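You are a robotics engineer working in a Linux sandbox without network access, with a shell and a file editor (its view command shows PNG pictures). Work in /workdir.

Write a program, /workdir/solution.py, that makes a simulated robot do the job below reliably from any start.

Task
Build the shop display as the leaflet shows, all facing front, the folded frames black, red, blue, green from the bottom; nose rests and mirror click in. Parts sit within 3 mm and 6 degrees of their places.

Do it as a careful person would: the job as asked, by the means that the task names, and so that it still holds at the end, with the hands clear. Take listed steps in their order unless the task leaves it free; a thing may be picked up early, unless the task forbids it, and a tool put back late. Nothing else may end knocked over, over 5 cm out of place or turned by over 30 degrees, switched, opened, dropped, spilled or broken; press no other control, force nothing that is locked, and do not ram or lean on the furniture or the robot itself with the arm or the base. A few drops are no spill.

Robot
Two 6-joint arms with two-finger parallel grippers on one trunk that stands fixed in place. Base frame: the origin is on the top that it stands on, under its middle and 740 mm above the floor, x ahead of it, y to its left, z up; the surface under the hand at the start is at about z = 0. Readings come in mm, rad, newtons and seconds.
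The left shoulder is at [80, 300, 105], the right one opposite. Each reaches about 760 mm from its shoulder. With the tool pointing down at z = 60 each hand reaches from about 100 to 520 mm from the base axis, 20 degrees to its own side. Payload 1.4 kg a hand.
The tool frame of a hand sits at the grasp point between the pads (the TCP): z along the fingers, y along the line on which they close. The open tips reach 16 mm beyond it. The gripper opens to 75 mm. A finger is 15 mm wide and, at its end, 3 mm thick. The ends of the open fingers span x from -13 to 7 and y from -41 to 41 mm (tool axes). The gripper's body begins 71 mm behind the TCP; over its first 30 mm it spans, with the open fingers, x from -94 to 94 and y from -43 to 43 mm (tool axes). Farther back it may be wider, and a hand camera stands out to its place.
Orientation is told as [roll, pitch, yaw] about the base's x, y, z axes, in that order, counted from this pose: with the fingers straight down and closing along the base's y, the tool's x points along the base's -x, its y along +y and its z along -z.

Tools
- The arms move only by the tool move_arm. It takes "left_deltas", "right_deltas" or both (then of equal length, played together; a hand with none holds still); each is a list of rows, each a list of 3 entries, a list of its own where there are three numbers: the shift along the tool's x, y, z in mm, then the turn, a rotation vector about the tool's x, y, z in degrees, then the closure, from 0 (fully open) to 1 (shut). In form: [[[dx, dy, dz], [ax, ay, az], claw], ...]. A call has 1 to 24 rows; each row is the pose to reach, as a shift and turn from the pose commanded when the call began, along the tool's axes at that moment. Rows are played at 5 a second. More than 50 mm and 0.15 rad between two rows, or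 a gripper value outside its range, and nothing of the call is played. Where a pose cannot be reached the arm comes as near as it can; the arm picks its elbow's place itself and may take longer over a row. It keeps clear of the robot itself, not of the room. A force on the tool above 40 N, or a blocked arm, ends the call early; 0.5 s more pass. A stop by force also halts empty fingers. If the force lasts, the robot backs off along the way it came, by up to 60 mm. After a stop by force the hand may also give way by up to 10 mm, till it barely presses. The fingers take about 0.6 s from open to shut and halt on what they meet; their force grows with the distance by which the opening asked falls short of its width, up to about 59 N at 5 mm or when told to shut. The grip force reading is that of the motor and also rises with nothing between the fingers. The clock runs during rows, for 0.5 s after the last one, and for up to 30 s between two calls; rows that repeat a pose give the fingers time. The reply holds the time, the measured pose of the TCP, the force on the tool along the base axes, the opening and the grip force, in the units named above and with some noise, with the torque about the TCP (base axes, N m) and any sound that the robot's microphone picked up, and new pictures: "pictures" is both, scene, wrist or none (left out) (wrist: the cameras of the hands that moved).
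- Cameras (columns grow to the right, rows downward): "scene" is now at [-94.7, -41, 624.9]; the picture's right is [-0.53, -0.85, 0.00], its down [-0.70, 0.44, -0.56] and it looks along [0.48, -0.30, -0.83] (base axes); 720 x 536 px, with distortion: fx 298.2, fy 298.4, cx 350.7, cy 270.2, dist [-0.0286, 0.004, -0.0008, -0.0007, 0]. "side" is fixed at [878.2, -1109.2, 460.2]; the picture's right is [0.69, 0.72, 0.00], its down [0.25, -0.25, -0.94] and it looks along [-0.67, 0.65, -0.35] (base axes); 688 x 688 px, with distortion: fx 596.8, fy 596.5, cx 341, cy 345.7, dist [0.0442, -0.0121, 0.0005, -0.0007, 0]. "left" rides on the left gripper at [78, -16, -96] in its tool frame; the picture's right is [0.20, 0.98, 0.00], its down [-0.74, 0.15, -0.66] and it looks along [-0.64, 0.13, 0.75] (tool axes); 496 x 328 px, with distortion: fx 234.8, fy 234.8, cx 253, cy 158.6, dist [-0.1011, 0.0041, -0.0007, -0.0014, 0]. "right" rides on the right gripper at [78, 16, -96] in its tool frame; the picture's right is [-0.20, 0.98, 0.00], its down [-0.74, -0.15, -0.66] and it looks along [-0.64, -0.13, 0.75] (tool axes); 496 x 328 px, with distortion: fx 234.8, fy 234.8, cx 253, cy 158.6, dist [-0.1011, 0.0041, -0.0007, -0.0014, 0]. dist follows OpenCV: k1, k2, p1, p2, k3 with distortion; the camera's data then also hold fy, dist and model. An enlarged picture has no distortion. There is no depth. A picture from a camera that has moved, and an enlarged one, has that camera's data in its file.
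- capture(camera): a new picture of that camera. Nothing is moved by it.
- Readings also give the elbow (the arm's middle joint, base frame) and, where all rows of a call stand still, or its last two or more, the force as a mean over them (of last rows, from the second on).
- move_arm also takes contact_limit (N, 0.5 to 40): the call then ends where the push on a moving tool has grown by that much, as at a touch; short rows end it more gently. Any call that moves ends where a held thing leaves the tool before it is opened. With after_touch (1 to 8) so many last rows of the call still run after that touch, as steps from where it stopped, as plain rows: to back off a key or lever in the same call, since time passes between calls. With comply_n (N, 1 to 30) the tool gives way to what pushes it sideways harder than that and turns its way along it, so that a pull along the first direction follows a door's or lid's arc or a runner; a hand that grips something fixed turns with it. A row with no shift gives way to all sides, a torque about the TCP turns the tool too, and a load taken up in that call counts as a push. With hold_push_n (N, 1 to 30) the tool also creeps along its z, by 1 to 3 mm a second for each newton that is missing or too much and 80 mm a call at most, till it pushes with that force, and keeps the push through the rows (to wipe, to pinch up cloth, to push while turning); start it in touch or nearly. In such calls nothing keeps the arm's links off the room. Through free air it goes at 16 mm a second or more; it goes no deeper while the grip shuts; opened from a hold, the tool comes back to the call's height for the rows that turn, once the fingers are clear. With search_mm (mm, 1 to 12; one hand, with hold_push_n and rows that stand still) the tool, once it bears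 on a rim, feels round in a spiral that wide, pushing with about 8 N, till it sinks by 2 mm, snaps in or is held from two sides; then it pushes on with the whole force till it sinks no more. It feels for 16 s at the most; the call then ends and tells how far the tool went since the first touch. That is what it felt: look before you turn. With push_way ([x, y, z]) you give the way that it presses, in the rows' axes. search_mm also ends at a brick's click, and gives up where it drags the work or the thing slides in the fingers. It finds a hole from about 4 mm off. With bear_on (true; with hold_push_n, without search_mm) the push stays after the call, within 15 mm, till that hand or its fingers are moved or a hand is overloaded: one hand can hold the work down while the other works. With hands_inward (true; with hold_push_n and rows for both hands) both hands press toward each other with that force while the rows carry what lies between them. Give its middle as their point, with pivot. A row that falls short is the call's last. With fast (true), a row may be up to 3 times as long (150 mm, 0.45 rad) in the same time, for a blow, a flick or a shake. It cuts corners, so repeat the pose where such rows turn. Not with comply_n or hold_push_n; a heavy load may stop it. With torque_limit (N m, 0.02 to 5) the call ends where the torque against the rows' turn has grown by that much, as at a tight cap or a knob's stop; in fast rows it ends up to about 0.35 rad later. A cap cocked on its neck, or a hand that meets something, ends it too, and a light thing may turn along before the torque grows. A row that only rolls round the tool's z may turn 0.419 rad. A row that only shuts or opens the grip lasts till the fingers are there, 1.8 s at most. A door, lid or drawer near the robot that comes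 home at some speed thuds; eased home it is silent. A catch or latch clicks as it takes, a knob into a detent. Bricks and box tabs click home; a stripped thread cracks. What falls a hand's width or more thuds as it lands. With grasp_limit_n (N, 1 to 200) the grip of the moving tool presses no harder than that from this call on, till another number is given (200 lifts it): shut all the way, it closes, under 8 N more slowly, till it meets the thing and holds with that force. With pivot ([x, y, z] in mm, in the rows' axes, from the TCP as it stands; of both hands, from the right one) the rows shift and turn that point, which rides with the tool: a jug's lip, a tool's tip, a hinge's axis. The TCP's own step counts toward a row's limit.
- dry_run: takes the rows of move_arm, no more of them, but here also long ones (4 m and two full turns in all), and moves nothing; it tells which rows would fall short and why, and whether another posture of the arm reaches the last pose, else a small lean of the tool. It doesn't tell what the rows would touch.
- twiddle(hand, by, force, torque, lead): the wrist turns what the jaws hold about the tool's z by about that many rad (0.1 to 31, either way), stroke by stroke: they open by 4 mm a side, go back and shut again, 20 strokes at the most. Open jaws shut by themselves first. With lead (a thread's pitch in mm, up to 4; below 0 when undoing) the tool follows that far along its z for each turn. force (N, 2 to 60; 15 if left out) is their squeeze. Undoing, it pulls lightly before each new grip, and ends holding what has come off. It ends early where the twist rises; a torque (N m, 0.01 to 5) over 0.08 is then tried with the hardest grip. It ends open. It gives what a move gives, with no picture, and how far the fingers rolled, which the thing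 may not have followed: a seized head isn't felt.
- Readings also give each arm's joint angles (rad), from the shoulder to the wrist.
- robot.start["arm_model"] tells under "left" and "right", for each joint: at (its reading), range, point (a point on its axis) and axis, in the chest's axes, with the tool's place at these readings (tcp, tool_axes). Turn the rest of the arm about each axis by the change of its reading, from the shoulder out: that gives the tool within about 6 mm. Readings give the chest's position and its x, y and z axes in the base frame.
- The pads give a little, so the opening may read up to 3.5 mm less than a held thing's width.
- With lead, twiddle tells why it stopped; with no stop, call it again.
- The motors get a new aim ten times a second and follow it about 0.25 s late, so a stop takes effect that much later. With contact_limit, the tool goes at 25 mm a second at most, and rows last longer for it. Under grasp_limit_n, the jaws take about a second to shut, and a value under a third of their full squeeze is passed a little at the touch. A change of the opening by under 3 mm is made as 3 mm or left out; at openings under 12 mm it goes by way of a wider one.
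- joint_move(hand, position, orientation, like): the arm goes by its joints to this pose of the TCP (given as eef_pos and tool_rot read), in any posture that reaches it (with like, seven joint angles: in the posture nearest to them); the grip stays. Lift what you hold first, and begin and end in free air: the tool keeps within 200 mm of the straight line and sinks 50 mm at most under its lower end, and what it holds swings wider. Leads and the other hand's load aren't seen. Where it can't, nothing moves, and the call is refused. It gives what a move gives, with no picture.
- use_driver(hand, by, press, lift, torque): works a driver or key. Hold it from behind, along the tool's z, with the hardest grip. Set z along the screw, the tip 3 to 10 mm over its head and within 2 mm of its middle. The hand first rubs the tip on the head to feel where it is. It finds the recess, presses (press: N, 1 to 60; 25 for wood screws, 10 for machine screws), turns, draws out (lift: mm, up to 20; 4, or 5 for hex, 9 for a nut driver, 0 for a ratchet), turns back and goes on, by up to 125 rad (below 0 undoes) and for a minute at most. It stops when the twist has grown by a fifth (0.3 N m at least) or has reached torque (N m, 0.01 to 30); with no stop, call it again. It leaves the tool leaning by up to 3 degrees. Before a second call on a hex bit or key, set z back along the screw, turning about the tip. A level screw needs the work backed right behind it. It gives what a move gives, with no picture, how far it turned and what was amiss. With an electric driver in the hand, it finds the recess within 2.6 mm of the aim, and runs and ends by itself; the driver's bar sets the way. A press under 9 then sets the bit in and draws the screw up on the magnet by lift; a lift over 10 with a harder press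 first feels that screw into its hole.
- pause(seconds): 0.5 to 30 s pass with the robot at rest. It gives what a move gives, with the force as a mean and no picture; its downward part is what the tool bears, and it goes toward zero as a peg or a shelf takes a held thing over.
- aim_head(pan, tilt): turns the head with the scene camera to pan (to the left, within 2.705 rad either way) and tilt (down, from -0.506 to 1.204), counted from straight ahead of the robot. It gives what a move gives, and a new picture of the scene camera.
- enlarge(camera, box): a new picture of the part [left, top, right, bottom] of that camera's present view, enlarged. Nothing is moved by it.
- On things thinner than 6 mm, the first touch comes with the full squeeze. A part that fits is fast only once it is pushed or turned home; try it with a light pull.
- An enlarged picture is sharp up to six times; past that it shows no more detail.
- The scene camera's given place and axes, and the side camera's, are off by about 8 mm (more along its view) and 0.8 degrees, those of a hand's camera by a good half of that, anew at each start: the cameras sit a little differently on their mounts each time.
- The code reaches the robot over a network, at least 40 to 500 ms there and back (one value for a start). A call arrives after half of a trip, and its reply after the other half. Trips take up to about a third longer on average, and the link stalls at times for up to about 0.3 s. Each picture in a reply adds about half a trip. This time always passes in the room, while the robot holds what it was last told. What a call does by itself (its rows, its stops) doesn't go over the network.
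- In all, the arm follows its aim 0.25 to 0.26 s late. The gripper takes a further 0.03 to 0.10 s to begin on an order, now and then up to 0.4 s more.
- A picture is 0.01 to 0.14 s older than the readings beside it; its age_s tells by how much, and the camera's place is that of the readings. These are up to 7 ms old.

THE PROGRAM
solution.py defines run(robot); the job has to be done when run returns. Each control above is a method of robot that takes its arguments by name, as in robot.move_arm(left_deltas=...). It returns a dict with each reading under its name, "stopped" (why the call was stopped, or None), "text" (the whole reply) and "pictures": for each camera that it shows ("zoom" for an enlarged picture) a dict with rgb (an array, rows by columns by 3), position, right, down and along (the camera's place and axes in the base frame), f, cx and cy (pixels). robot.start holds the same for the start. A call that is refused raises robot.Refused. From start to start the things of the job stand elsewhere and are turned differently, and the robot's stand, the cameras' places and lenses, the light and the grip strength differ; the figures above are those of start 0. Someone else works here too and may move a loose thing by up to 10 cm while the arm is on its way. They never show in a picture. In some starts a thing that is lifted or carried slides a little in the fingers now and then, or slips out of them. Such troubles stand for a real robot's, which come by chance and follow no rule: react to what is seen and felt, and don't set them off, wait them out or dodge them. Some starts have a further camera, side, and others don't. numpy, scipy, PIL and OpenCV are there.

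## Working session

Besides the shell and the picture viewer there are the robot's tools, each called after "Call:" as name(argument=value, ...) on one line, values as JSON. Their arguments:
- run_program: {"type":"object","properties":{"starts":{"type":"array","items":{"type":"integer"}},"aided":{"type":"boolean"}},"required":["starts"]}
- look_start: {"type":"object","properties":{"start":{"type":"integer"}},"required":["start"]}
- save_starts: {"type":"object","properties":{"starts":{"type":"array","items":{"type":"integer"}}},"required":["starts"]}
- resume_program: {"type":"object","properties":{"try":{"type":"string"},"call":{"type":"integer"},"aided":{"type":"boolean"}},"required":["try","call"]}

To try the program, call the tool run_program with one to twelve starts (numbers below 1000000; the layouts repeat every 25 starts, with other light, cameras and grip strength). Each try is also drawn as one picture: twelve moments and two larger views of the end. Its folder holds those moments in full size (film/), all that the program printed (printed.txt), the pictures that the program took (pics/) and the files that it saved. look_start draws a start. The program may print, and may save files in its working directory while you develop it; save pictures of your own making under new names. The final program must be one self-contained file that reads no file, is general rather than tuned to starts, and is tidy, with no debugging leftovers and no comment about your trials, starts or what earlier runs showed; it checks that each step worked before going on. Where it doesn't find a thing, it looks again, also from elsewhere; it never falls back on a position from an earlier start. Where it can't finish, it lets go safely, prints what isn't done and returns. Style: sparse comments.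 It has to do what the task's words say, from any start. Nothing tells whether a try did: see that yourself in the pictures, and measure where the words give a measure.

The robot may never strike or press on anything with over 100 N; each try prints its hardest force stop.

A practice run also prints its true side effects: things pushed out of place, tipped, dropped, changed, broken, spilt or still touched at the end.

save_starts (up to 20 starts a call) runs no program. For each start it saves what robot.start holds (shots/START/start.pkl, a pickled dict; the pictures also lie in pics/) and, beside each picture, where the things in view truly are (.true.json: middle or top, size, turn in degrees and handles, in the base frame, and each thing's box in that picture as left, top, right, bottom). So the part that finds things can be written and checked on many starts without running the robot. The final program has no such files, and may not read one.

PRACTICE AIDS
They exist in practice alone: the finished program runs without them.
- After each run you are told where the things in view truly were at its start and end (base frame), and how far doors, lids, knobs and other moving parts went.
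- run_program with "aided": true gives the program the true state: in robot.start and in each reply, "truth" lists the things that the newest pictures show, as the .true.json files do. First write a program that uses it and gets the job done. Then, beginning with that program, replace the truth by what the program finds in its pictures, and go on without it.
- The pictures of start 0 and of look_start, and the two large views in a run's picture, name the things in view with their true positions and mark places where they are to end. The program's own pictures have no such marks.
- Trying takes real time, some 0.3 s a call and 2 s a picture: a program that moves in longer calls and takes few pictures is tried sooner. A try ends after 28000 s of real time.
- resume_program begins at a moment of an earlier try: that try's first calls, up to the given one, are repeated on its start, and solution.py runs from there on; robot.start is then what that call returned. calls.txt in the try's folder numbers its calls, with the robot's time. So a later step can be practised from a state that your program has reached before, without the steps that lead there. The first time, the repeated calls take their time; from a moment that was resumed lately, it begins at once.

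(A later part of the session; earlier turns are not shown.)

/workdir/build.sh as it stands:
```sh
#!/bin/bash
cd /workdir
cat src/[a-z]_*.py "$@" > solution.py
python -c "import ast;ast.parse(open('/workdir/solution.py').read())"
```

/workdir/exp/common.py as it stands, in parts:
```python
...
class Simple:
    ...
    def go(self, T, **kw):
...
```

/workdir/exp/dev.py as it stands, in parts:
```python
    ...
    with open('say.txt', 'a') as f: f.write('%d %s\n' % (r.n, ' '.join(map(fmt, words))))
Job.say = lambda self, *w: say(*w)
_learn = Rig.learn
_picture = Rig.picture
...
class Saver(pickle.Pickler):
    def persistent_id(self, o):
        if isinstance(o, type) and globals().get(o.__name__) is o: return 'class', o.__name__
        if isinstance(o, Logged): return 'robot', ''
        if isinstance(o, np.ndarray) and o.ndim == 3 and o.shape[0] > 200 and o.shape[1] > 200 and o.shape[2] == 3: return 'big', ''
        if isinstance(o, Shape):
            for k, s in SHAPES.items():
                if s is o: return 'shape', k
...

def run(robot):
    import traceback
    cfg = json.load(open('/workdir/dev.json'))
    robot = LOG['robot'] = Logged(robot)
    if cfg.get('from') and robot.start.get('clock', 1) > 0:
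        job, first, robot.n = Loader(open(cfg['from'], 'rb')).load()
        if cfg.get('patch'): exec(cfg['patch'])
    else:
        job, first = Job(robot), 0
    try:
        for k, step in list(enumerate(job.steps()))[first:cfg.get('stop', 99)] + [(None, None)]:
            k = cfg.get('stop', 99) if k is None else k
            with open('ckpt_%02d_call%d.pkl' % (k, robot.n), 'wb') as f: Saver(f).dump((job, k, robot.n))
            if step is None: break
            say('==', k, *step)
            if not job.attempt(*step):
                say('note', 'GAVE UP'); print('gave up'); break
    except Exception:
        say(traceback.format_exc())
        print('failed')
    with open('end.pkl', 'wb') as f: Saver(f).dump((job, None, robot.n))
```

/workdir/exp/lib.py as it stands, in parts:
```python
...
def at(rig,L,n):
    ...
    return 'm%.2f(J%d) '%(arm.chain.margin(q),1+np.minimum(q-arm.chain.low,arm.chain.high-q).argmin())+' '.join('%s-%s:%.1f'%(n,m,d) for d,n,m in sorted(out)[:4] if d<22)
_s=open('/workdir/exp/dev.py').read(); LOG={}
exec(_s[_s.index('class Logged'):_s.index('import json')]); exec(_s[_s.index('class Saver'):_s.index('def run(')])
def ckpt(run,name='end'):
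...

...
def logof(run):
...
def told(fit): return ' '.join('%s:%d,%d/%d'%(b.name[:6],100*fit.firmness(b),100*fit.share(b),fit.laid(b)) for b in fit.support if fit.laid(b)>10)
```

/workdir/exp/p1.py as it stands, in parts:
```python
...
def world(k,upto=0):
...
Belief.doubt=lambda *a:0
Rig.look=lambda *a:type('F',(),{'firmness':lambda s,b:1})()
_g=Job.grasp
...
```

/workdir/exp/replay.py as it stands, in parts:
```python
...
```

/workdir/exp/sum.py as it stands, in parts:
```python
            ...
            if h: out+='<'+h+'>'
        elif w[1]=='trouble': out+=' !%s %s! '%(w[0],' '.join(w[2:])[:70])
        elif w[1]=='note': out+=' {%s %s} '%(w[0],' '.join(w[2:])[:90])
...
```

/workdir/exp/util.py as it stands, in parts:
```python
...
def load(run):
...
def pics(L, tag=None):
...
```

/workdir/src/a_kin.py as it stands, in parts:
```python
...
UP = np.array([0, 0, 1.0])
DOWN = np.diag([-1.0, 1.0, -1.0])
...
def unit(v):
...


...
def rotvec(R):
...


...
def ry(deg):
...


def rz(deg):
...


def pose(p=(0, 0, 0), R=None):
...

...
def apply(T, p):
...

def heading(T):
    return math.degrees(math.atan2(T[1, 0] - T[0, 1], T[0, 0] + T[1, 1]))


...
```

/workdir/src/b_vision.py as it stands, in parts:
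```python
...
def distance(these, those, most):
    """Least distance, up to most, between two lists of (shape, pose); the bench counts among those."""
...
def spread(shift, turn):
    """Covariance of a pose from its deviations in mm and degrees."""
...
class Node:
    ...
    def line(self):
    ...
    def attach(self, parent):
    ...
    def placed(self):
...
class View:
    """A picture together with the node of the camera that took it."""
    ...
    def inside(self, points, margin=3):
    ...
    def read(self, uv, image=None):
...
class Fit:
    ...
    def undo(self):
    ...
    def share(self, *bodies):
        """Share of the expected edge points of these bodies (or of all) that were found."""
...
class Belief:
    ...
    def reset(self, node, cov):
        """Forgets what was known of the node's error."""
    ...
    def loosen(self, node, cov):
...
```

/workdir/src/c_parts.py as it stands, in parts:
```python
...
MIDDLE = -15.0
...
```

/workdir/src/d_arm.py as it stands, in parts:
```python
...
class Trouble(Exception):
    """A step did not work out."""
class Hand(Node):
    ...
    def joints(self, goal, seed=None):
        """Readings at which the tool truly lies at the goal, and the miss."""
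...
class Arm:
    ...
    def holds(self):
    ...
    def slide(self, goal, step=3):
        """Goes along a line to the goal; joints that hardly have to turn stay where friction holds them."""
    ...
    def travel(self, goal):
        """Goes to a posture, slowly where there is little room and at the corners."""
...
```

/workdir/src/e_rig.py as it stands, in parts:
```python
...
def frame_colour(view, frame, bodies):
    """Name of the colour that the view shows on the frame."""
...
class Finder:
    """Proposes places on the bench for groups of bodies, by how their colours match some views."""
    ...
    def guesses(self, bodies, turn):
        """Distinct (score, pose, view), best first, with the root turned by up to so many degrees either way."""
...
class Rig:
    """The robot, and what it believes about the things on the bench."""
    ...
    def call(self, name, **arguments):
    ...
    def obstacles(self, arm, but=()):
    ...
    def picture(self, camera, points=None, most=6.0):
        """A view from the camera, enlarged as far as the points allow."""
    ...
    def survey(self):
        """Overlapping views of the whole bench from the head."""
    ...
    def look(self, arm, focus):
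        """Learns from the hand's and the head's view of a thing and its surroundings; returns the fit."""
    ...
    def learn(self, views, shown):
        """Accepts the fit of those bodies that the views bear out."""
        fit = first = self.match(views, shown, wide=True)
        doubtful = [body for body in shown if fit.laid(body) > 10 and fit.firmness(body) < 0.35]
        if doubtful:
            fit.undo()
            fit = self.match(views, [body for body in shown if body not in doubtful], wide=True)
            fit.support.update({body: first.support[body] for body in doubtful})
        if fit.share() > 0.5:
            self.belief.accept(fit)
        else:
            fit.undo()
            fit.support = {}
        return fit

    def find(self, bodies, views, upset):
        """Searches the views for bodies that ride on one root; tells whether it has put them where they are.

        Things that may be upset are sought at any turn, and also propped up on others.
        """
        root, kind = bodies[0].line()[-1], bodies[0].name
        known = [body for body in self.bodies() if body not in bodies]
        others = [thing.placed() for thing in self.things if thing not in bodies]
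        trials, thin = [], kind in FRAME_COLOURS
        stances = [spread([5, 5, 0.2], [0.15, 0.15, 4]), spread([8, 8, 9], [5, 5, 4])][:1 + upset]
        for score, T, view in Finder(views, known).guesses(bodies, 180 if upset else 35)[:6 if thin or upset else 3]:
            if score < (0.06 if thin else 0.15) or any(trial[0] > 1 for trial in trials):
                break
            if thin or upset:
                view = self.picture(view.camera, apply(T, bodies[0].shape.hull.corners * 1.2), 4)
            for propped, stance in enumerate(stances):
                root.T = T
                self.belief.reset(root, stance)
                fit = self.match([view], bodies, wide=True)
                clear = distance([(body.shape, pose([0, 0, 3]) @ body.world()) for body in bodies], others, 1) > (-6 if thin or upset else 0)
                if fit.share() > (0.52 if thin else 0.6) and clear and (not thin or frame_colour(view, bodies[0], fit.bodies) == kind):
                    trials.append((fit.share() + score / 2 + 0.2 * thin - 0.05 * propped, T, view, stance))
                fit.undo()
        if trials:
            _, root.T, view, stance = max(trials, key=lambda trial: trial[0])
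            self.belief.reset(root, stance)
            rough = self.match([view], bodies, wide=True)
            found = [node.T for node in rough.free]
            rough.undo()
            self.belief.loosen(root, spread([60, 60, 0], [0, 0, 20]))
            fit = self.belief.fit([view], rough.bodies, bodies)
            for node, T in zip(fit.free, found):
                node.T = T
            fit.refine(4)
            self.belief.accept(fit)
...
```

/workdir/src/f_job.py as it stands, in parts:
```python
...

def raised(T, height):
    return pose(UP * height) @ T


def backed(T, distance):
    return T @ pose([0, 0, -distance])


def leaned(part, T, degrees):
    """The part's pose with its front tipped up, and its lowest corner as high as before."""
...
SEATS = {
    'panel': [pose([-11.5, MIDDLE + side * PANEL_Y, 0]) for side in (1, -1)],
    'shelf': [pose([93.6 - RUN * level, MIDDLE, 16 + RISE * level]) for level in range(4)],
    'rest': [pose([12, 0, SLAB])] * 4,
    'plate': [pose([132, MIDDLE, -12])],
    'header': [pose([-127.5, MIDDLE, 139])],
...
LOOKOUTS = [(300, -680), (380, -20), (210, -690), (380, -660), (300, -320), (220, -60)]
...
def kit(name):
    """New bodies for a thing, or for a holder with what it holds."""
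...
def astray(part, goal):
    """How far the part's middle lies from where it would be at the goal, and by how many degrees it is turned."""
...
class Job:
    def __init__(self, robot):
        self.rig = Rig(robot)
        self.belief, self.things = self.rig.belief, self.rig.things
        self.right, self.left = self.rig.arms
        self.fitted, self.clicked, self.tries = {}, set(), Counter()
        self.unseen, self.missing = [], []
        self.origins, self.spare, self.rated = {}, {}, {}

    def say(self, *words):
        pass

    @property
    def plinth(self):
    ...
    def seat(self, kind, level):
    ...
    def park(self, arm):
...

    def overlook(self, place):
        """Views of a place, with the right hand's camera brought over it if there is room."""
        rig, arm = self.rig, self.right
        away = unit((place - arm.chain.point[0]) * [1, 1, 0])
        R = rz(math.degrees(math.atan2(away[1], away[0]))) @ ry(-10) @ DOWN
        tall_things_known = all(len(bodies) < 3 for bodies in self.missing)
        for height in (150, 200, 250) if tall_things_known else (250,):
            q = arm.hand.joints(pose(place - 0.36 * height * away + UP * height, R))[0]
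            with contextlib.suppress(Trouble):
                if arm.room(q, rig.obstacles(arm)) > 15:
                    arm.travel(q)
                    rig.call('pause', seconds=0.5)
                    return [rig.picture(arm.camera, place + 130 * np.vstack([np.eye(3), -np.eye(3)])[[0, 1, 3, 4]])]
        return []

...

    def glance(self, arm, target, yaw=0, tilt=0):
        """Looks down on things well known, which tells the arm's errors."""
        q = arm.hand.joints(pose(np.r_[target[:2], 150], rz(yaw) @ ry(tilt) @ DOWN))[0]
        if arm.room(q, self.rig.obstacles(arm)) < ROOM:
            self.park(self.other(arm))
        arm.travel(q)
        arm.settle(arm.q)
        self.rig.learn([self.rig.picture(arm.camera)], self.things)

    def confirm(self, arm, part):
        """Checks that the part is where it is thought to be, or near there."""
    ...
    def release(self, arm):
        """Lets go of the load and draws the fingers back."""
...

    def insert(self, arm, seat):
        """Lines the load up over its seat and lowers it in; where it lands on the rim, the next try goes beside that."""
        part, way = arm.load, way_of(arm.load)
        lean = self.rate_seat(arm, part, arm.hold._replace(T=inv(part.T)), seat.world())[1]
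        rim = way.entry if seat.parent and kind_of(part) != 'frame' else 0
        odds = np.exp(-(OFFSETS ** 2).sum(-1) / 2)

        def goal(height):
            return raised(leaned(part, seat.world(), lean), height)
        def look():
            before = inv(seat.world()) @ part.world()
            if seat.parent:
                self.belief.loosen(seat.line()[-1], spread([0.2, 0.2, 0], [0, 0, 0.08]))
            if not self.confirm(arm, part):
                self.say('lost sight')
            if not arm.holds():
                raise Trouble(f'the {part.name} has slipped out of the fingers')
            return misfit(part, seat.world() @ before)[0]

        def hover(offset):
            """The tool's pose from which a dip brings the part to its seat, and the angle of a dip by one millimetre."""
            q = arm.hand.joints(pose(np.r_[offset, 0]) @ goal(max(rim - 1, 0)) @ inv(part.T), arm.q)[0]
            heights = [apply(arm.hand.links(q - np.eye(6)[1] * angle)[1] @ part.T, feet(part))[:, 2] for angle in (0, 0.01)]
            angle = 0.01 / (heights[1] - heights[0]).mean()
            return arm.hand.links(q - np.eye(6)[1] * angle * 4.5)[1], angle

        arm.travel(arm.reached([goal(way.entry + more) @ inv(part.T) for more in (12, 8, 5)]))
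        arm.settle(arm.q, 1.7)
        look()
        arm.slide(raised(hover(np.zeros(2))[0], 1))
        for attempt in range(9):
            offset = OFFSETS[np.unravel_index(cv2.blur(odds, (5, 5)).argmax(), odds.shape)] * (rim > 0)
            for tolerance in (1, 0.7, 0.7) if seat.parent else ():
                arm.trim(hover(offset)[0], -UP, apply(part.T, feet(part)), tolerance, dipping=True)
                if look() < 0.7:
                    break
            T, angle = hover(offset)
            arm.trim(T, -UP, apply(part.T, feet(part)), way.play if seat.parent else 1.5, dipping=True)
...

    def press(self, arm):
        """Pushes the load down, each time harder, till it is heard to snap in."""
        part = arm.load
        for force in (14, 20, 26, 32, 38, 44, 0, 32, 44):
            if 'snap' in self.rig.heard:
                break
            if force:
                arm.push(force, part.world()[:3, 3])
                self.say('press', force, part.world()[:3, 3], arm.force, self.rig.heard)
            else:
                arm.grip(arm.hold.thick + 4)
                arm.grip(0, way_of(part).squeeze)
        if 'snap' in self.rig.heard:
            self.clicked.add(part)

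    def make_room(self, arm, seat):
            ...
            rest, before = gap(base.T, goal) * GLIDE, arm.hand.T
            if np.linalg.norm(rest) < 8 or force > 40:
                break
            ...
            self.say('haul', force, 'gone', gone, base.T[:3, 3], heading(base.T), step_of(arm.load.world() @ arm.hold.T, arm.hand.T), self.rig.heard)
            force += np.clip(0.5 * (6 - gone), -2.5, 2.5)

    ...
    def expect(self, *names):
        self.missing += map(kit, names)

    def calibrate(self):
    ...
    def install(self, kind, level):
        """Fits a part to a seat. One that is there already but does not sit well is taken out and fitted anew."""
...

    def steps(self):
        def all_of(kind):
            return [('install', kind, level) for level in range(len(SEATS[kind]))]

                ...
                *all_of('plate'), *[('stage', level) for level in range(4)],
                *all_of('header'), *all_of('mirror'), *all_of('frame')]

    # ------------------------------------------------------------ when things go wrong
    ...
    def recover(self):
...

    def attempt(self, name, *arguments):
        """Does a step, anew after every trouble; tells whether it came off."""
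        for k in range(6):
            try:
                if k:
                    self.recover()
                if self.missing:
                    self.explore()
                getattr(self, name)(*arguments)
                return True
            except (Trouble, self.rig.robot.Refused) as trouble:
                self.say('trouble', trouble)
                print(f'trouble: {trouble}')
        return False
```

```bash
cd /workdir && python - <<'E'
s=open('src/f_job.py').read()
s=s.replace("force += np.clip(0.5 * (6 - gone), -2.5, 2.5)","force += np.clip(0.35 * (7 - gone), -5, 2.5)").replace("if np.linalg.norm(rest) < 8 or force > 40:","if np.linalg.norm(rest) < 9 or force > 40:")
open('src/f_job.py','w').write(s)
E
cd exp && cat > g7.py <<'E'
from replay import *
import time
d,L=logof('032_start52')
for ns in ((151,152,153),(156,157,158,159),(163,164,165,166)):
    job=ckpt('032_start52'); rig=job.rig
    at(rig,L,ns[0])
    V=[View(p,rig.head if p['cam']=='scene' else rig.right.camera) for p in pics([e for e in L if e['n'] in ns])]
    rig.picture=lambda cam,pts,most:max([v for v in V if v.camera is cam],key=lambda v:v.inside(pts).mean())
    def match(views,shown,wide=False):
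        fit=Rig.match(rig,views,shown,wide); b=shown[0]
        print('   ',views[0].camera.name,told(fit),b.T[:3,3],np.degrees(rotvec(b.T[:3,:3])),flush=True)
        return fit
    rig.match=match
    t=time.time(); print(rig.find(job.missing[0],V,True),time.time()-t)
print([ (t['name'],t['centre'],t.get('yaw')) for t in [e for e in L if e['n']==157 and e['name']!='aims'][0]['r']['truth'] if 'shelf' in t['name']])
E
python g7.py
```

```text
    scene shelf:97,97/101 [403.69 -11.94   0.  ] [ 0.    0.   -7.25]
    scene shelf:91,96/100 [404.03 -11.26  -0.61] [ 1.51 -0.17 -5.97]
    scene shelf:97,97/101 [403.69 -11.94   0.  ] [ 0.    0.   -7.25]
True 6.721125364303589
    scene shelf:97,97/101 [403.66 -11.92   0.  ] [ 0.  -0.  -7.3]
    scene shelf:88,96/98 [404.   -11.34  -0.62] [ 1.29 -0.26 -6.18]
    scene shelf:97,97/101 [403.66 -11.92   0.  ] [ 0.  -0.  -7.3]
True 7.103332042694092
    scene shelf:97,97/101 [403.68 -11.92  -0.  ] [ 0.   -0.   -7.29]
    scene shelf:88,97/95 [404.02 -11.35  -0.68] [ 1.31 -0.17 -6.2 ]
    scene shelf:97,97/101 [403.68 -11.92  -0.  ] [ 0.   -0.   -7.29]
True 7.0879130363464355
[('display shelf', [398.0, -11.0, 13.0], 87.0), ('display shelf', [328.0, -81.0, 6.0], 88.0), ('display shelf', [257.0, -40.0, 6.0], 89.0), ('display shelf', [186.0, -80.0, 6.0], 92.0)]
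```

```bash
cd /workdir && python - <<'E'
s=open('src/e_rig.py').read()
old=s[s.index("        stances = [spread"):s.index("            rough = self.match([view], bodies, wide=True)")]
new='''        stance = spread([8, 8, 9], [5, 5, 4]) if upset else spread([5, 5, 0.2], [0.15, 0.15, 4])
        for score, T, view in Finder(views, known).guesses(bodies, 180 if upset else 35)[:6 if thin or upset else 3]:
            if score < (0.06 if thin else 0.15) or any(trial[0] > 1 for trial in trials):
                break
            root.T = T
            if thin or upset:
                view = self.picture(view.camera, np.vstack([apply(body.world(), body.shape.hull.corners * 1.2) for body in bodies]), 4)
            self.belief.reset(root, stance)
            fit = self.match([view], bodies, wide=True)
            clear = distance([(body.shape, raised(body.world(), 3)) for body in bodies], others, 1) > (-9 if upset else -6 if thin else 0)
            if fit.share() > (0.52 if thin else 0.6) and clear and (not thin or frame_colour(view, bodies[0], fit.bodies) == kind):
                trials.append((fit.share() + score / 2 + 0.2 * thin, T, view))
            fit.undo()
        if trials:
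            _, root.T, view = max(trials, key=lambda trial: trial[0])
'''
s=s.replace(old,new)
open('src/e_rig.py','w').write(s)

s=open('src/f_job.py').read()
r='''def raised(T, height):
    return pose(UP * height) @ T


def backed(T, distance):
    return T @ pose([0, 0, -distance])


'''
s=s.replace(r,'')
k=open('src/a_kin.py').read()
k=k.replace("def heading(T):",r+"def heading(T):")
open('src/a_kin.py','w').write(k)

old=s[s.index("    def overlook(self, place):"):s.index("    def glance(self")]
new='''    def hover(self, place):
        """Brings the right hand's camera over a place; tells whether there was room for that."""
        arm = self.right
        away = unit((place - arm.chain.point[0]) * [1, 1, 0])
        R = rz(math.degrees(math.atan2(away[1], away[0]))) @ ry(-10) @ DOWN
        tall_things_known = all(len(bodies) < 3 for bodies, _ in self.missing)
        self.park(self.left)
        for height in (150, 200, 250) if tall_things_known else (250,):
            q = arm.hand.joints(pose(place - 0.36 * height * away + UP * height, R))[0]
            with contextlib.suppress(Trouble):
                if arm.room(q, self.rig.obstacles(arm)) > 15:
                    arm.travel(q)
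                    return True
        return False

    def vantages(self, first):
        """Views of the bench: as the arms stand, then with the right arm here and there."""
        yield self.rig.survey()
        for place in np.array([*first, *LOOKOUTS]) @ np.eye(2, 3):
            if self.hover(place):
                self.rig.call('pause', seconds=0.5)
                yield [self.rig.picture(self.right.camera, place + 130 * np.vstack([np.eye(2, 3), -np.eye(2, 3)]))] + self.rig.survey()

    def explore(self):
        """Finds what is missing, anywhere on the bench."""
        upset = []
        for k, views in enumerate(self.vantages([place for _, place in self.missing if place])):
            for bodies, place in list(self.missing):
                as_laid_out = not place and self.rig.find(bodies, views, False)
                if as_laid_out or (place or k > 2) and self.rig.find(bodies, views, True):
                    self.say('note', 'found', k, bodies[0].name, bodies[0].world()[:3, 3], heading(bodies[0].world())) if k or place else 0
                    self.missing.remove((bodies, place))
                    self.things += bodies
                    upset += [] if as_laid_out else bodies[:1]
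                    for body in bodies[1:]:
                        self.belief.reset(body, spread([0.4, 0.4, 0.3], 0.4))
            if not self.missing:
                break
        for body in upset:
            self.hover(body.world()[:3, 3])
            self.confirm(self.right, body)
        if self.missing:
            raise Trouble('could not find: ' + ', '.join(bodies[0].name for bodies, _ in self.missing))

    def seek(self, part):
        """Looks from elsewhere at a part that was not seen in its place; if it is not there, it counts as missing, maybe with its holder."""
        group = [thing for thing in self.things if thing.line()[-1] is part.line()[-1]]
        if part.parent:
            self.hover(part.world()[:3, 3])
            if self.confirm(self.right, part):
                return
            if self.rig.look(self.right, group[0]).share(*group) > 0.4:
                group = [part]
                part.attach(None)
        self.things[:] = [thing for thing in self.things if thing not in group]
        self.missing.append((group, tuple(part.world()[:2, 3])))

'''
s=s.replace(old,new)
s=s.replace("""        self.missing += map(kit, names)
""","""        self.missing += [(kit(name), None) for name in names]
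""")
s=s.replace("""            if not arm.holds():
                raise Trouble(f'the {part.name} has slipped out of the fingers')
""","""            if not arm.holds():
                raise Trouble(f'the {part.name} has slipped out of the fingers')
            group = [thing for thing in self.things if thing.line()[-1] is seat.line()[-1]]
            if group and self.rig.latest.share(*group) < 0.4:
                self.unseen.append(group[0])
                raise Trouble(f'the {group[0].name} is not where it was seen')
""")
s=s.replace('''    def steps(self):
''','''    def inspect(self, kind, level):
        """Looks again at a part that later work may have shifted, and fits it anew if need be."""
        part = self.fitted.get((kind, level))
        if part:
            self.hover(apply(self.plinth.world(), [20, MIDDLE, 110]))
            self.belief.loosen(part, spread(0.7, 0.7))
            seen = self.confirm(self.right, part)
            shift, turn = astray(part, self.seat(kind, level).world())
            self.say('inspected', part.name, seen, shift, turn)
            if seen and shift < 2.5 and turn < 5:
                return
            del self.fitted[kind, level]
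            if not seen:
                self.unseen.append(part)
                raise Trouble(f'the {part.name} is not where it was put')
        self.install(kind, level)

    def steps(self):
''')
s=s.replace("""*all_of('header'), *all_of('mirror'), *all_of('frame')]
""","""*all_of('header'), *all_of('mirror'), *all_of('frame'), *all_of('frame', 'inspect'), *all_of('header', 'inspect')]
""").replace("""        def all_of(kind):
            return [('install', kind, level)""","""        def all_of(kind, action='install'):
            return [(action, kind, level)""")
old=s[s.index("    def attempt(self, name"):]
new='''    def attempt(self, name, *arguments):
        """Does a step, anew after every trouble; tells whether it came off."""
        failures = 0
        while failures < 7:
            try:
                if failures:
                    self.recover()
                if self.missing:
                    self.explore()
                getattr(self, name)(*arguments)
                return True
            except self.mishaps as trouble:
                self.say('trouble', trouble)
                print(f'trouble: {trouble}')
                failures += 4 if self.missing else 1
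        return False

    def lay_down(self, arm):
        """Lowers the load onto whatever is under it, and lets go."""
        for _ in range(10):
            room = distance([arm.load.placed()], self.rig.obstacles(arm), 40)
            if room > 1:
                with contextlib.suppress(Trouble):
                    arm.slide(raised(arm.hand.T, -room))
        arm.load.attach(None)
        self.release(arm)

    def finish(self):
        """Puts down what is still held, takes the hands away and tells what is not done."""
        for arm in self.left, self.right:
            for action in self.withdraw, self.set_down, self.lay_down, self.park:
                with contextlib.suppress(*self.mishaps):
                    if arm.load or action in (self.withdraw, self.park):
                        action(arm)
        undone = [f'{kind} {level + 1}' for kind in SEATS for level in range(len(SEATS[kind])) if (kind, level) not in self.fitted]
        print('not done: ' + ', '.join(undone) if undone else 'the display is built')
'''
s=s.replace(old,new)
s=s.replace("""        self.origins, self.spare, self.rated = {}, {}, {}
""","""        self.origins, self.spare, self.rated = {}, {}, {}

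    @property
    def mishaps(self):
        return Trouble, self.rig.robot.Refused, ValueError, LookupError, cv2.error
""")
open('src/f_job.py','w').write(s)

s=open('src/e_rig.py').read()
s=s.replace("""            fit.support = {}
        return fit
""","""            fit.support = {}
        self.latest = fit
        return fit
""")
open('src/e_rig.py','w').write(s)

open('src/run.txt','w').write('''

def run(robot):
    job = Job(robot)
    all(job.attempt(*step) for step in job.steps())
    job.finish()
''')
s=open('exp/dev.py').read()
s=s.replace("""                say('note', 'GAVE UP'); print('gave up'); break
""","""                say('note', 'GAVE UP'); print('gave up'); break
        if cfg.get('stop', 99) == 99: job.finish()
""")
s=s.replace("""Job.say = lambda self, *w: say(*w)
""","""def _say(self, *w):
    if w[0] == 'trouble' and not isinstance(w[1], Trouble):
        import traceback
        say(traceback.format_exc())
    say(*w)
Job.say = _say
""")
s=s.replace("""        if isinstance(o, Logged): return 'robot', ''
""","""        if isinstance(o, Logged): return 'robot', ''
        if isinstance(o, Fit): return 'big', ''
""")
open('exp/dev.py','w').write(s)
s=open('exp/sum.py').read()
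s=s.replace("        elif w[1]=='trouble':","        elif w[1]=='inspected': out+=' '.join(w[3:])\n        elif w[1]=='trouble':")
open('exp/sum.py','w').write(s)
E
grep -n "def hover" src/f_job.py; ./build.sh exp/dev.py; cd exp; timeout 200 python p1.py 3 | cut -c1-1500
```

```text
144:    def hover(self, place):
367:        def hover(offset):
3 [ 308. -345.] -3
| panel 7.0 x283 r(22,0,32)w0t0 Traceback (most recent call last):
  File "/workdir/exp/p1.py", line 93, in <module>
    SELF.clear(); getattr(job,s[0])(*s[1:])
                  ~~~~~~~~~~~~~~~~~^^^^^^^^
  File "/workdir/src/f_job.py", line 528, in install
    self.insert(arm, seat)
    ~~~~~~~~~~~^^^^^^^^^^^
  File "/workdir/src/f_job.py", line 376, in insert
    look()
    ~~~~^^
  File "/workdir/src/f_job.py", line 362, in look
    if group and self.rig.latest.share(*group) < 0.4:
                 ^^^^^^^^^^^^^^^
AttributeError: 'Rig' object has no attribute 'latest'
```

```bash
cd /workdir && python - <<'E'
import re
s=open('src/f_job.py').read()
a=s.index("    def insert(self"); b=s.index("    def press(self")
body=s[a:b].replace("def hover(","def poised(").replace("hover(np","poised(np").replace("hover(offset)","poised(offset)")
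s=s[:a]+body+s[b:]
open('src/f_job.py','w').write(s)
s=open('exp/p1.py').read()
s=s.replace("Rig.look=lambda *a:type('F',(),{'firmness':lambda s,b:1})()","Rig.latest=type('F',(),{'firmness':lambda s,b:1,'share':lambda s,*b:1})()\nRig.look=lambda *a:Rig.latest")
open('exp/p1.py','w').write(s)
E
./build.sh exp/dev.py; cd exp; timeout 200 python p1.py 3 | cut -c1-1500
```

```text
3 [ 308. -345.] -3
| panel 7.0 x283 r(22,0,32)w0t0 | panel 7.0 x283 r(22,0,32)w0t0 | shelf 7.0 x413 r(0,0,10)w90t0 | shelf 7.0 x328 r(0,0,10)w90t0 | shelf 7.0 x171 r(0,0,10)w90t10 | shelf 7.0 x255 r(0,-48,10)w90t10 | rest 7.0 x270 r(0,0,16)w90t-10 | rest 7.0 x205 r(0,0,16)w90t0 | rest 6.0 x400 r(-1,0,11)w0t-25 | rest 4.3 x335 r(-1,0,11)w0t-25 | plate 7.0 x115 r(0,0,29)w-90t0 | black later 7.0 | red later 7.0 | blue later 7.0 | green later 7.0 r(0,-30,60)w90t-20 l(0,75,55)w-90t-65 | mirror 7.0 x140 l(-12,8,171)w-90t-55 | black 7.0 x187 r(-6,-48,35)w-90t-15 | red 7.0 x424 r(-6,58,35)w-90t-35 | blue 7.0 x241 r(-6,48,35)w-90t-15 | green 7.0 x334 r(-6,-58,35)w-90t-45 
  18s
```

Call:
run_program(starts=[75,76,77,78,79,80,81,82], aided=true)

```text
start 75: the program ran to its end; ended at 2114 s after 1281 calls; force stops 0; side effects: none; picture: runs/033_start75/film.png
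truly, at the start (base frame, mm): display plinth middle [316.0, -324.0, 10.0], turned 90.0 degrees; stepped side panel middle [283.0, -558.0, 91.0], turned 90.0 degrees; stepped side panel middle [283.0, -502.0, 91.0], turned 90.0 degrees; display shelf middle [400.0, -73.0, 6.0], turned 90.0 degrees; new square frame middle [275.0, -717.0, 21.0], turned 95.0 degrees; display shelf middle [336.0, -60.0, 6.0], turned 90.0 degrees; new oval frame middle [434.0, -629.0, 20.0], turned 92.0 degrees; display shelf middle [274.0, -72.0, 6.0], turned 89.0 degrees; new round frame middle [227.0, -694.0, 23.0], turned 79.0 degrees; display shelf middle [193.0, -58.0, 6.0], turned 88.0 degrees; new square frame middle [362.0, -717.0, 21.0], turned 94.0 degrees; header board middle [115.0, -65.0, 38.0], turned 90.0 degrees; name plate middle [115.0, -685.0, 21.0], turned 90.0 degrees; nose rest middle [205.0, 95.0, 20.0], turned 90.0 degrees; nose rest middle [270.0, 95.0, 20.0], turned 90.0 degrees; nose rest middle [335.0, 95.0, 20.0], turned 90.0 degrees
truly, at the end (base frame, mm): display plinth middle [316.0, -324.0, 10.0], turned 90.0 degrees; stepped side panel middle [304.0, -422.0, 95.0], turned 90.0 degrees; stepped side panel middle [305.0, -256.0, 95.0], turned 90.0 degrees; display shelf middle [409.0, -340.0, 42.0], turned 90.0 degrees; new square frame middle [417.0, -340.0, 63.0], turned 89.0 degrees; display shelf middle [351.0, -340.0, 72.0], turned 90.0 degrees; new oval frame middle [360.0, -340.0, 92.0], turned 90.0 degrees; display shelf middle [293.0, -339.0, 102.0], turned 90.0 degrees; new round frame middle [301.0, -339.0, 125.0], turned 90.0 degrees; display shelf middle [235.0, -338.0, 132.0], turned 90.0 degrees; new square frame middle [244.0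, -338.0, 153.0], turned 89.0 degrees; header board middle [188.0, -339.0, 194.0], turned 90.0 degrees; name plate middle [448.0, -340.0, 25.0], turned 90.0 degrees; nose rest middle [363.0, -340.0, 78.0], turned 90.0 degrees; nose rest middle [421.0, -340.0, 48.0], turned 89.0 degrees; nose rest middle [247.0, -338.0, 138.0], turned 89.0 degrees
trouble: the rest does not sit well
trouble: the rest does not sit well
trouble: the rest does not sit well
trouble: the rest does not sit well
trouble: the rest does not sit well
the display is built

start 76: the program ran to its end; ended at 1272 s after 595 calls; force stops 0; side effects: none; picture: runs/033_start76/film.png
truly, at the start (base frame, mm): display plinth middle [313.0, -344.0, 10.0], turned 90.0 degrees; stepped side panel middle [283.0, -558.0, 91.0], turned 90.0 degrees; stepped side panel middle [283.0, -502.0, 91.0], turned 90.0 degrees; display shelf middle [420.0, -84.0, 6.0], turned 81.0 degrees; new square frame middle [236.0, -670.0, 21.0], turned 89.0 degrees; display shelf middle [325.0, -82.0, 6.0], turned 88.0 degrees; new oval frame middle [430.0, -654.0, 20.0], turned 90.0 degrees; display shelf middle [262.0, -60.0, 6.0], turned 90.0 degrees; new round frame middle [193.0, -688.0, 23.0], turned 91.0 degrees; display shelf middle [188.0, -67.0, 6.0], turned 93.0 degrees; new square frame middle [331.0, -733.0, 21.0], turned 59.0 degrees; header board middle [115.0, -65.0, 38.0], turned 90.0 degrees; name plate middle [115.0, -685.0, 21.0], turned 90.0 degrees; nose rest middle [205.0, 95.0, 20.0], turned 90.0 degrees; nose rest middle [270.0, 95.0, 20.0], turned 90.0 degrees; nose rest middle [335.0, 95.0, 20.0], turned 90.0 degrees
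truly, at the end (base frame, mm): display plinth middle [313.0, -344.0, 10.0], turned 90.0 degrees; stepped side panel middle [300.0, -442.0, 95.0], turned 90.0 degrees; stepped side panel middle [301.0, -276.0, 95.0], turned 90.0 degrees; display shelf middle [406.0, -360.0, 42.0], turned 90.0 degrees; new square frame middle [236.0, -670.0, 21.0], turned 89.0 degrees; display shelf middle [348.0, -359.0, 72.0], turned 90.0 degrees; new oval frame middle [430.0, -654.0, 20.0], turned 90.0 degrees; display shelf middle [290.0, -359.0, 102.0], turned 90.0 degrees; new round frame middle [193.0, -688.0, 23.0], turned 91.0 degrees; display shelf middle [232.0, -359.0, 132.0], turned 90.0 degrees; new square frame middle [331.0, -733.0, 21.0], turned 59.0 degrees; header board middle [115.0, -65.0, 38.0], turned 90.0 degrees; name plate middle [445.0, -360.0, 25.0], turned 90.0 degrees; nose rest middle [244.0, -359.0, 138.0], turned 90.0 degrees; nose rest middle [302.0, -359.0, 108.0], turned 89.0 degrees; nose rest middle [360.0, -359.0, 78.0], turned 89.0 degrees
trouble: the right arm was stopped: stopped in row 8 (right hand): the held thing left the tool; the commanded pose is now the measured one
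trouble: no grip reaches the plate
trouble: no grip reaches the plate
trouble: no grip reaches the plate
trouble: no grip reaches the plate
trouble: no grip reaches the plate
trouble: no grip reaches the plate
gave up
not done: plate 1, header 1, mirror 1, frame 1, frame 2, frame 3, frame 4

start 77: the program ran to its end; ended at 608 s after 309 calls; force stops 0; side effects: none; picture: runs/033_start77/film.png
truly, at the start (base frame, mm): display plinth middle [272.0, -322.0, 10.0], turned 86.0 degrees; stepped side panel middle [283.0, -558.0, 91.0], turned 90.0 degrees; stepped side panel middle [283.0, -502.0, 91.0], turned 90.0 degrees; display shelf middle [415.0, -53.0, 6.0], turned 81.0 degrees; new square frame middle [235.0, -694.0, 21.0], turned 94.0 degrees; display shelf middle [328.0, -81.0, 6.0], turned 88.0 degrees; new oval frame middle [386.0, -671.0, 20.0], turned 80.0 degrees; display shelf middle [257.0, -40.0, 6.0], turned 89.0 degrees; new round frame middle [165.0, -667.0, 23.0], turned 80.0 degrees; display shelf middle [186.0, -80.0, 6.0], turned 92.0 degrees; new square frame middle [309.0, -719.0, 21.0], turned 101.0 degrees; header board middle [115.0, -65.0, 38.0], turned 90.0 degrees; name plate middle [115.0, -685.0, 21.0], turned 90.0 degrees; nose rest middle [205.0, 95.0, 20.0], turned 90.0 degrees; nose rest middle [270.0, 95.0, 20.0], turned 90.0 degrees; nose rest middle [335.0, 95.0, 20.0], turned 90.0 degrees
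truly, at the end (base frame, mm): display plinth middle [296.0, -340.0, 10.0], turned 90.0 degrees; stepped side panel middle [285.0, -438.0, 95.0], turned 90.0 degrees; stepped side panel middle [284.0, -271.0, 95.0], turned 90.0 degrees; display shelf middle [389.0, -354.0, 42.0], turned 91.0 degrees; new square frame middle [235.0, -694.0, 21.0], turned 94.0 degrees; display shelf middle [332.0, -354.0, 72.0], turned 91.0 degrees; new oval frame middle [386.0, -671.0, 20.0], turned 80.0 degrees; display shelf middle [274.0, -355.0, 102.0], turned 91.0 degrees; new round frame middle [165.0, -667.0, 23.0], turned 80.0 degrees; display shelf middle [246.0, -104.0, 6.0], turned 89.0 degrees; new square frame middle [309.0, -719.0, 21.0], turned 101.0 degrees; header board middle [115.0, -65.0, 38.0], turned 90.0 degrees; name plate middle [115.0, -685.0, 21.0], turned 90.0 degrees; nose rest middle [205.0, 95.0, 20.0], turned 90.0 degrees; nose rest middle [270.0, 95.0, 20.0], turned 90.0 degrees; nose rest middle [335.0, 95.0, 20.0], turned 90.0 degrees
trouble: the right arm was stopped: stopped in row 6 (right hand): the held thing left the tool; the commanded pose is now the measured one
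trouble: the shelf is not where it was seen
trouble: no room for the left arm where it is to go
trouble: no room for the left arm where it is to go
trouble: no room for the left arm where it is to go
trouble: no room for the left arm where it is to go
trouble: no room for the left arm where it is to go
trouble: no room for the left arm where it is to go
gave up
not done: shelf 4, rest 1, rest 2, rest 3, rest 4, plate 1, header 1, mirror 1, frame 1, frame 2, frame 3, frame 4

start 78: the program ran to its end; ended at 894 s after 523 calls; force stops 0; side effects: none; picture: runs/033_start78/film.png
truly, at the start (base frame, mm): display plinth middle [308.0, -345.0, 10.0], turned 87.0 degrees; stepped side panel middle [283.0, -558.0, 91.0], turned 90.0 degrees; stepped side panel middle [283.0, -502.0, 91.0], turned 90.0 degrees; display shelf middle [413.0, -79.0, 6.0], turned 92.0 degrees; new square frame middle [183.0, -691.0, 21.0], turned 75.0 degrees; display shelf middle [328.0, -63.0, 6.0], turned 91.0 degrees; new oval frame middle [421.0, -715.0, 20.0], turned 113.0 degrees; display shelf middle [255.0, -45.0, 6.0], turned 94.0 degrees; new round frame middle [237.0, -717.0, 23.0], turned 91.0 degrees; display shelf middle [171.0, -66.0, 6.0], turned 87.0 degrees; new square frame middle [330.0, -725.0, 21.0], turned 106.0 degrees; header board middle [115.0, -65.0, 38.0], turned 90.0 degrees; name plate middle [115.0, -685.0, 21.0], turned 90.0 degrees; nose rest middle [205.0, 95.0, 20.0], turned 90.0 degrees; nose rest middle [270.0, 95.0, 20.0], turned 90.0 degrees; nose rest middle [335.0, 95.0, 20.0], turned 90.0 degrees
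truly, at the end (base frame, mm): display plinth middle [308.0, -345.0, 10.0], turned 87.0 degrees; stepped side panel middle [291.0, -442.0, 95.0], turned 87.0 degrees; stepped side panel middle [301.0, -276.0, 95.0], turned 87.0 degrees; display shelf middle [401.0, -365.0, 42.0], turned 87.0 degrees; new square frame middle [183.0, -691.0, 21.0], turned 75.0 degrees; display shelf middle [342.0, -362.0, 72.0], turned 87.0 degrees; new oval frame middle [421.0, -715.0, 20.0], turned 113.0 degrees; display shelf middle [227.0, -355.0, 132.0], turned 87.0 degrees; new round frame middle [237.0, -717.0, 23.0], turned 91.0 degrees; display shelf middle [285.0, -359.0, 102.0], turned 87.0 degrees; new square frame middle [330.0, -725.0, 21.0], turned 106.0 degrees; header board middle [115.0, -65.0, 38.0], turned 90.0 degrees; name plate middle [115.0, -685.0, 21.0], turned 90.0 degrees; nose rest middle [354.0, -363.0, 78.0], turned 86.0 degrees; nose rest middle [413.0, -366.0, 48.0], turned 87.0 degrees; nose rest middle [239.0, -356.0, 138.0], turned 87.0 degrees
trouble: no grip reaches the plate
trouble: no grip reaches the plate
trouble: no grip reaches the plate
trouble: no grip reaches the plate
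trouble: no grip reaches the plate
trouble: no grip reaches the plate
trouble: no grip reaches the plate
gave up
not done: plate 1, header 1, mirror 1, frame 1, frame 2, frame 3, frame 4

start 79: the program ran to its end; ended at 1704 s after 969 calls; force stops 0; side effects: none; picture: runs/033_start79/film.png
truly, at the start (base frame, mm): display plinth middle [302.0, -313.0, 10.0], turned 87.0 degrees; stepped side panel middle [283.0, -558.0, 91.0], turned 90.0 degrees; stepped side panel middle [283.0, -502.0, 91.0], turned 90.0 degrees; display shelf middle [438.0, -61.0, 6.0], turned 92.0 degrees; new square frame middle [289.0, -734.0, 21.0], turned 72.0 degrees; display shelf middle [371.0, -51.0, 6.0], turned 87.0 degrees; new oval frame middle [425.0, -647.0, 20.0], turned 82.0 degrees; display shelf middle [277.0, -45.0, 6.0], turned 90.0 degrees; new round frame middle [200.0, -668.0, 23.0], turned 67.0 degrees; display shelf middle [211.0, -73.0, 6.0], turned 93.0 degrees; new square frame middle [363.0, -723.0, 21.0], turned 73.0 degrees; header board middle [115.0, -65.0, 38.0], turned 90.0 degrees; name plate middle [115.0, -685.0, 21.0], turned 90.0 degrees; nose rest middle [205.0, 95.0, 20.0], turned 90.0 degrees; nose rest middle [270.0, 95.0, 20.0], turned 90.0 degrees; nose rest middle [335.0, 95.0, 20.0], turned 90.0 degrees
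truly, at the end (base frame, mm): display plinth middle [302.0, -344.0, 10.0], turned 92.0 degrees; stepped side panel middle [288.0, -277.0, 95.0], turned 92.0 degrees; stepped side panel middle [293.0, -443.0, 95.0], turned 92.0 degrees; display shelf middle [396.0, -357.0, 42.0], turned 92.0 degrees; new square frame middle [404.0, -357.0, 63.0], turned 92.0 degrees; display shelf middle [338.0, -359.0, 72.0], turned 92.0 degrees; new oval frame middle [345.0, -359.0, 92.0], turned 92.0 degrees; display shelf middle [280.0, -360.0, 102.0], turned 92.0 degrees; new round frame middle [287.0, -360.0, 125.0], turned 91.0 degrees; display shelf middle [221.0, -362.0, 132.0], turned 92.0 degrees; new square frame middle [229.0, -363.0, 153.0], turned 92.0 degrees; header board middle [174.0, -363.0, 194.0], turned 92.0 degrees; name plate middle [434.0, -355.0, 25.0], turned 92.0 degrees; nose rest middle [350.0, -358.0, 78.0], turned 92.0 degrees; nose rest middle [408.0, -356.0, 48.0], turned 91.0 degrees; nose rest middle [233.0, -362.0, 138.0], turned 92.0 degrees
the display is built

start 80: the program ran to its end; ended at 2221 s after 1287 calls; force stops 0; side effects: none; picture: runs/033_start80/film.png
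truly, at the start (base frame, mm): display plinth middle [294.0, -319.0, 10.0], turned 85.0 degrees; stepped side panel middle [283.0, -558.0, 91.0], turned 90.0 degrees; stepped side panel middle [283.0, -502.0, 91.0], turned 90.0 degrees; display shelf middle [432.0, -68.0, 6.0], turned 89.0 degrees; new square frame middle [273.0, -665.0, 21.0], turned 87.0 degrees; display shelf middle [357.0, -72.0, 6.0], turned 86.0 degrees; new oval frame middle [424.0, -660.0, 20.0], turned 89.0 degrees; display shelf middle [270.0, -70.0, 6.0], turned 97.0 degrees; new round frame middle [205.0, -673.0, 23.0], turned 74.0 degrees; display shelf middle [187.0, -74.0, 6.0], turned 95.0 degrees; new square frame middle [377.0, -720.0, 21.0], turned 98.0 degrees; header board middle [115.0, -65.0, 38.0], turned 90.0 degrees; name plate middle [115.0, -685.0, 21.0], turned 90.0 degrees; nose rest middle [205.0, 95.0, 20.0], turned 90.0 degrees; nose rest middle [270.0, 95.0, 20.0], turned 90.0 degrees; nose rest middle [335.0, 95.0, 20.0], turned 90.0 degrees
truly, at the end (base frame, mm): display plinth middle [294.0, -340.0, 10.0], turned 91.0 degrees; stepped side panel middle [284.0, -438.0, 95.0], turned 91.0 degrees; stepped side panel middle [281.0, -272.0, 95.0], turned 91.0 degrees; display shelf middle [272.0, -355.0, 102.0], turned 91.0 degrees; new square frame middle [395.0, -353.0, 63.0], turned 91.0 degrees; display shelf middle [387.0, -353.0, 42.0], turned 91.0 degrees; new oval frame middle [337.0, -355.0, 92.0], turned 91.0 degrees; display shelf middle [329.0, -354.0, 72.0], turned 91.0 degrees; new round frame middle [279.0, -355.0, 125.0], turned 91.0 degrees; display shelf middle [213.0, -356.0, 132.0], turned 91.0 degrees; new square frame middle [221.0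, -355.0, 153.0], turned 91.0 degrees; header board middle [166.0, -357.0, 194.0], turned 91.0 degrees; name plate middle [426.0, -353.0, 25.0], turned 91.0 degrees; nose rest middle [341.0, -354.0, 78.0], turned 91.0 degrees; nose rest middle [399.0, -353.0, 48.0], turned 91.0 degrees; nose rest middle [225.0, -356.0, 138.0], turned 91.0 degrees
trouble: the shelf is not where it was seen
trouble: the rest does not sit well
trouble: the rest does not sit well
trouble: the rest does not sit well
trouble: the rest does not sit well
the display is built

start 81: the program ran to its end; ended at 1760 s after 867 calls; force stops 0; side effects: none; picture: runs/033_start81/film.png
truly, at the start (base frame, mm): display plinth middle [305.0, -325.0, 10.0], turned 92.0 degrees; stepped side panel middle [283.0, -558.0, 91.0], turned 90.0 degrees; stepped side panel middle [283.0, -502.0, 91.0], turned 90.0 degrees; display shelf middle [403.0, -73.0, 6.0], turned 90.0 degrees; new square frame middle [269.0, -733.0, 21.0], turned 103.0 degrees; display shelf middle [333.0, -79.0, 6.0], turned 88.0 degrees; new oval frame middle [402.0, -738.0, 20.0], turned 96.0 degrees; display shelf middle [256.0, -68.0, 6.0], turned 93.0 degrees; new round frame middle [188.0, -692.0, 23.0], turned 102.0 degrees; display shelf middle [188.0, -60.0, 6.0], turned 90.0 degrees; new square frame middle [363.0, -665.0, 21.0], turned 90.0 degrees; header board middle [115.0, -65.0, 38.0], turned 90.0 degrees; name plate middle [115.0, -685.0, 21.0], turned 90.0 degrees; nose rest middle [205.0, 95.0, 20.0], turned 90.0 degrees; nose rest middle [270.0, 95.0, 20.0], turned 90.0 degrees; nose rest middle [335.0, 95.0, 20.0], turned 90.0 degrees
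truly, at the end (base frame, mm): display plinth middle [305.0, -325.0, 10.0], turned 92.0 degrees; stepped side panel middle [296.0, -423.0, 95.0], turned 92.0 degrees; stepped side panel middle [290.0, -257.0, 95.0], turned 92.0 degrees; display shelf middle [398.0, -337.0, 42.0], turned 92.0 degrees; new square frame middle [269.0, -733.0, 21.0], turned 103.0 degrees; display shelf middle [340.0, -339.0, 72.0], turned 92.0 degrees; new oval frame middle [402.0, -738.0, 20.0], turned 96.0 degrees; display shelf middle [282.0, -341.0, 102.0], turned 92.0 degrees; new round frame middle [188.0, -692.0, 23.0], turned 102.0 degrees; display shelf middle [224.0, -342.0, 132.0], turned 92.0 degrees; new square frame middle [363.0, -665.0, 21.0], turned 90.0 degrees; header board middle [115.0, -65.0, 38.0], turned 90.0 degrees; name plate middle [115.0, -685.0, 21.0], turned 90.0 degrees; nose rest middle [352.0, -338.0, 78.0], turned 92.0 degrees; nose rest middle [410.0, -336.0, 48.0], turned 92.0 degrees; nose rest middle [236.0, -341.0, 140.0], turned 91.0 degrees
trouble: the rest does not sit well
trouble: the rest does not sit well
trouble: the rest does not sit well
trouble: the rest does not sit well
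trouble: the rest does not sit well
trouble: the rest does not sit well
trouble: the rest does not sit well
gave up
not done: rest 4, plate 1, header 1, mirror 1, frame 1, frame 2, frame 3, frame 4

start 82: the program ran to its end; ended at 1797 s after 1080 calls; force stops 0; side effects: none; picture: runs/033_start82/film.png
truly, at the start (base frame, mm): display plinth middle [285.0, -322.0, 10.0], turned 96.0 degrees; stepped side panel middle [283.0, -558.0, 91.0], turned 90.0 degrees; stepped side panel middle [283.0, -502.0, 91.0], turned 90.0 degrees; display shelf middle [413.0, -63.0, 6.0], turned 88.0 degrees; new square frame middle [299.0, -712.0, 21.0], turned 84.0 degrees; display shelf middle [337.0, -67.0, 6.0], turned 89.0 degrees; new oval frame middle [442.0, -681.0, 20.0], turned 86.0 degrees; display shelf middle [261.0, -62.0, 6.0], turned 98.0 degrees; new round frame middle [203.0, -671.0, 23.0], turned 66.0 degrees; display shelf middle [181.0, -70.0, 6.0], turned 94.0 degrees; new square frame middle [375.0, -728.0, 21.0], turned 81.0 degrees; header board middle [115.0, -65.0, 38.0], turned 90.0 degrees; name plate middle [115.0, -685.0, 21.0], turned 90.0 degrees; nose rest middle [205.0, 95.0, 20.0], turned 90.0 degrees; nose rest middle [270.0, 95.0, 20.0], turned 90.0 degrees; nose rest middle [335.0, 95.0, 20.0], turned 90.0 degrees
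truly, at the end (base frame, mm): display plinth middle [285.0, -322.0, 10.0], turned 96.0 degrees; stepped side panel middle [284.0, -420.0, 95.0], turned 96.0 degrees; stepped side panel middle [266.0, -255.0, 95.0], turned 96.0 degrees; display shelf middle [264.0, -339.0, 102.0], turned 96.0 degrees; new square frame middle [388.0, -327.0, 63.0], turned 96.0 degrees; display shelf middle [380.0, -326.0, 42.0], turned 96.0 degrees; new oval frame middle [329.0, -333.0, 92.0], turned 96.0 degrees; display shelf middle [322.0, -333.0, 72.0], turned 96.0 degrees; new round frame middle [271.0, -338.0, 125.0], turned 97.0 degrees; display shelf middle [207.0, -345.0, 132.0], turned 96.0 degrees; new square frame middle [214.0, -345.0, 153.0], turned 97.0 degrees; header board middle [160.0, -351.0, 194.0], turned 96.0 degrees; name plate middle [418.0, -322.0, 25.0], turned 97.0 degrees; nose rest middle [334.0, -332.0, 78.0], turned 96.0 degrees; nose rest middle [392.0, -325.0, 48.0], turned 96.0 degrees; nose rest middle [219.0, -344.0, 138.0], turned 97.0 degrees
the display is built
```

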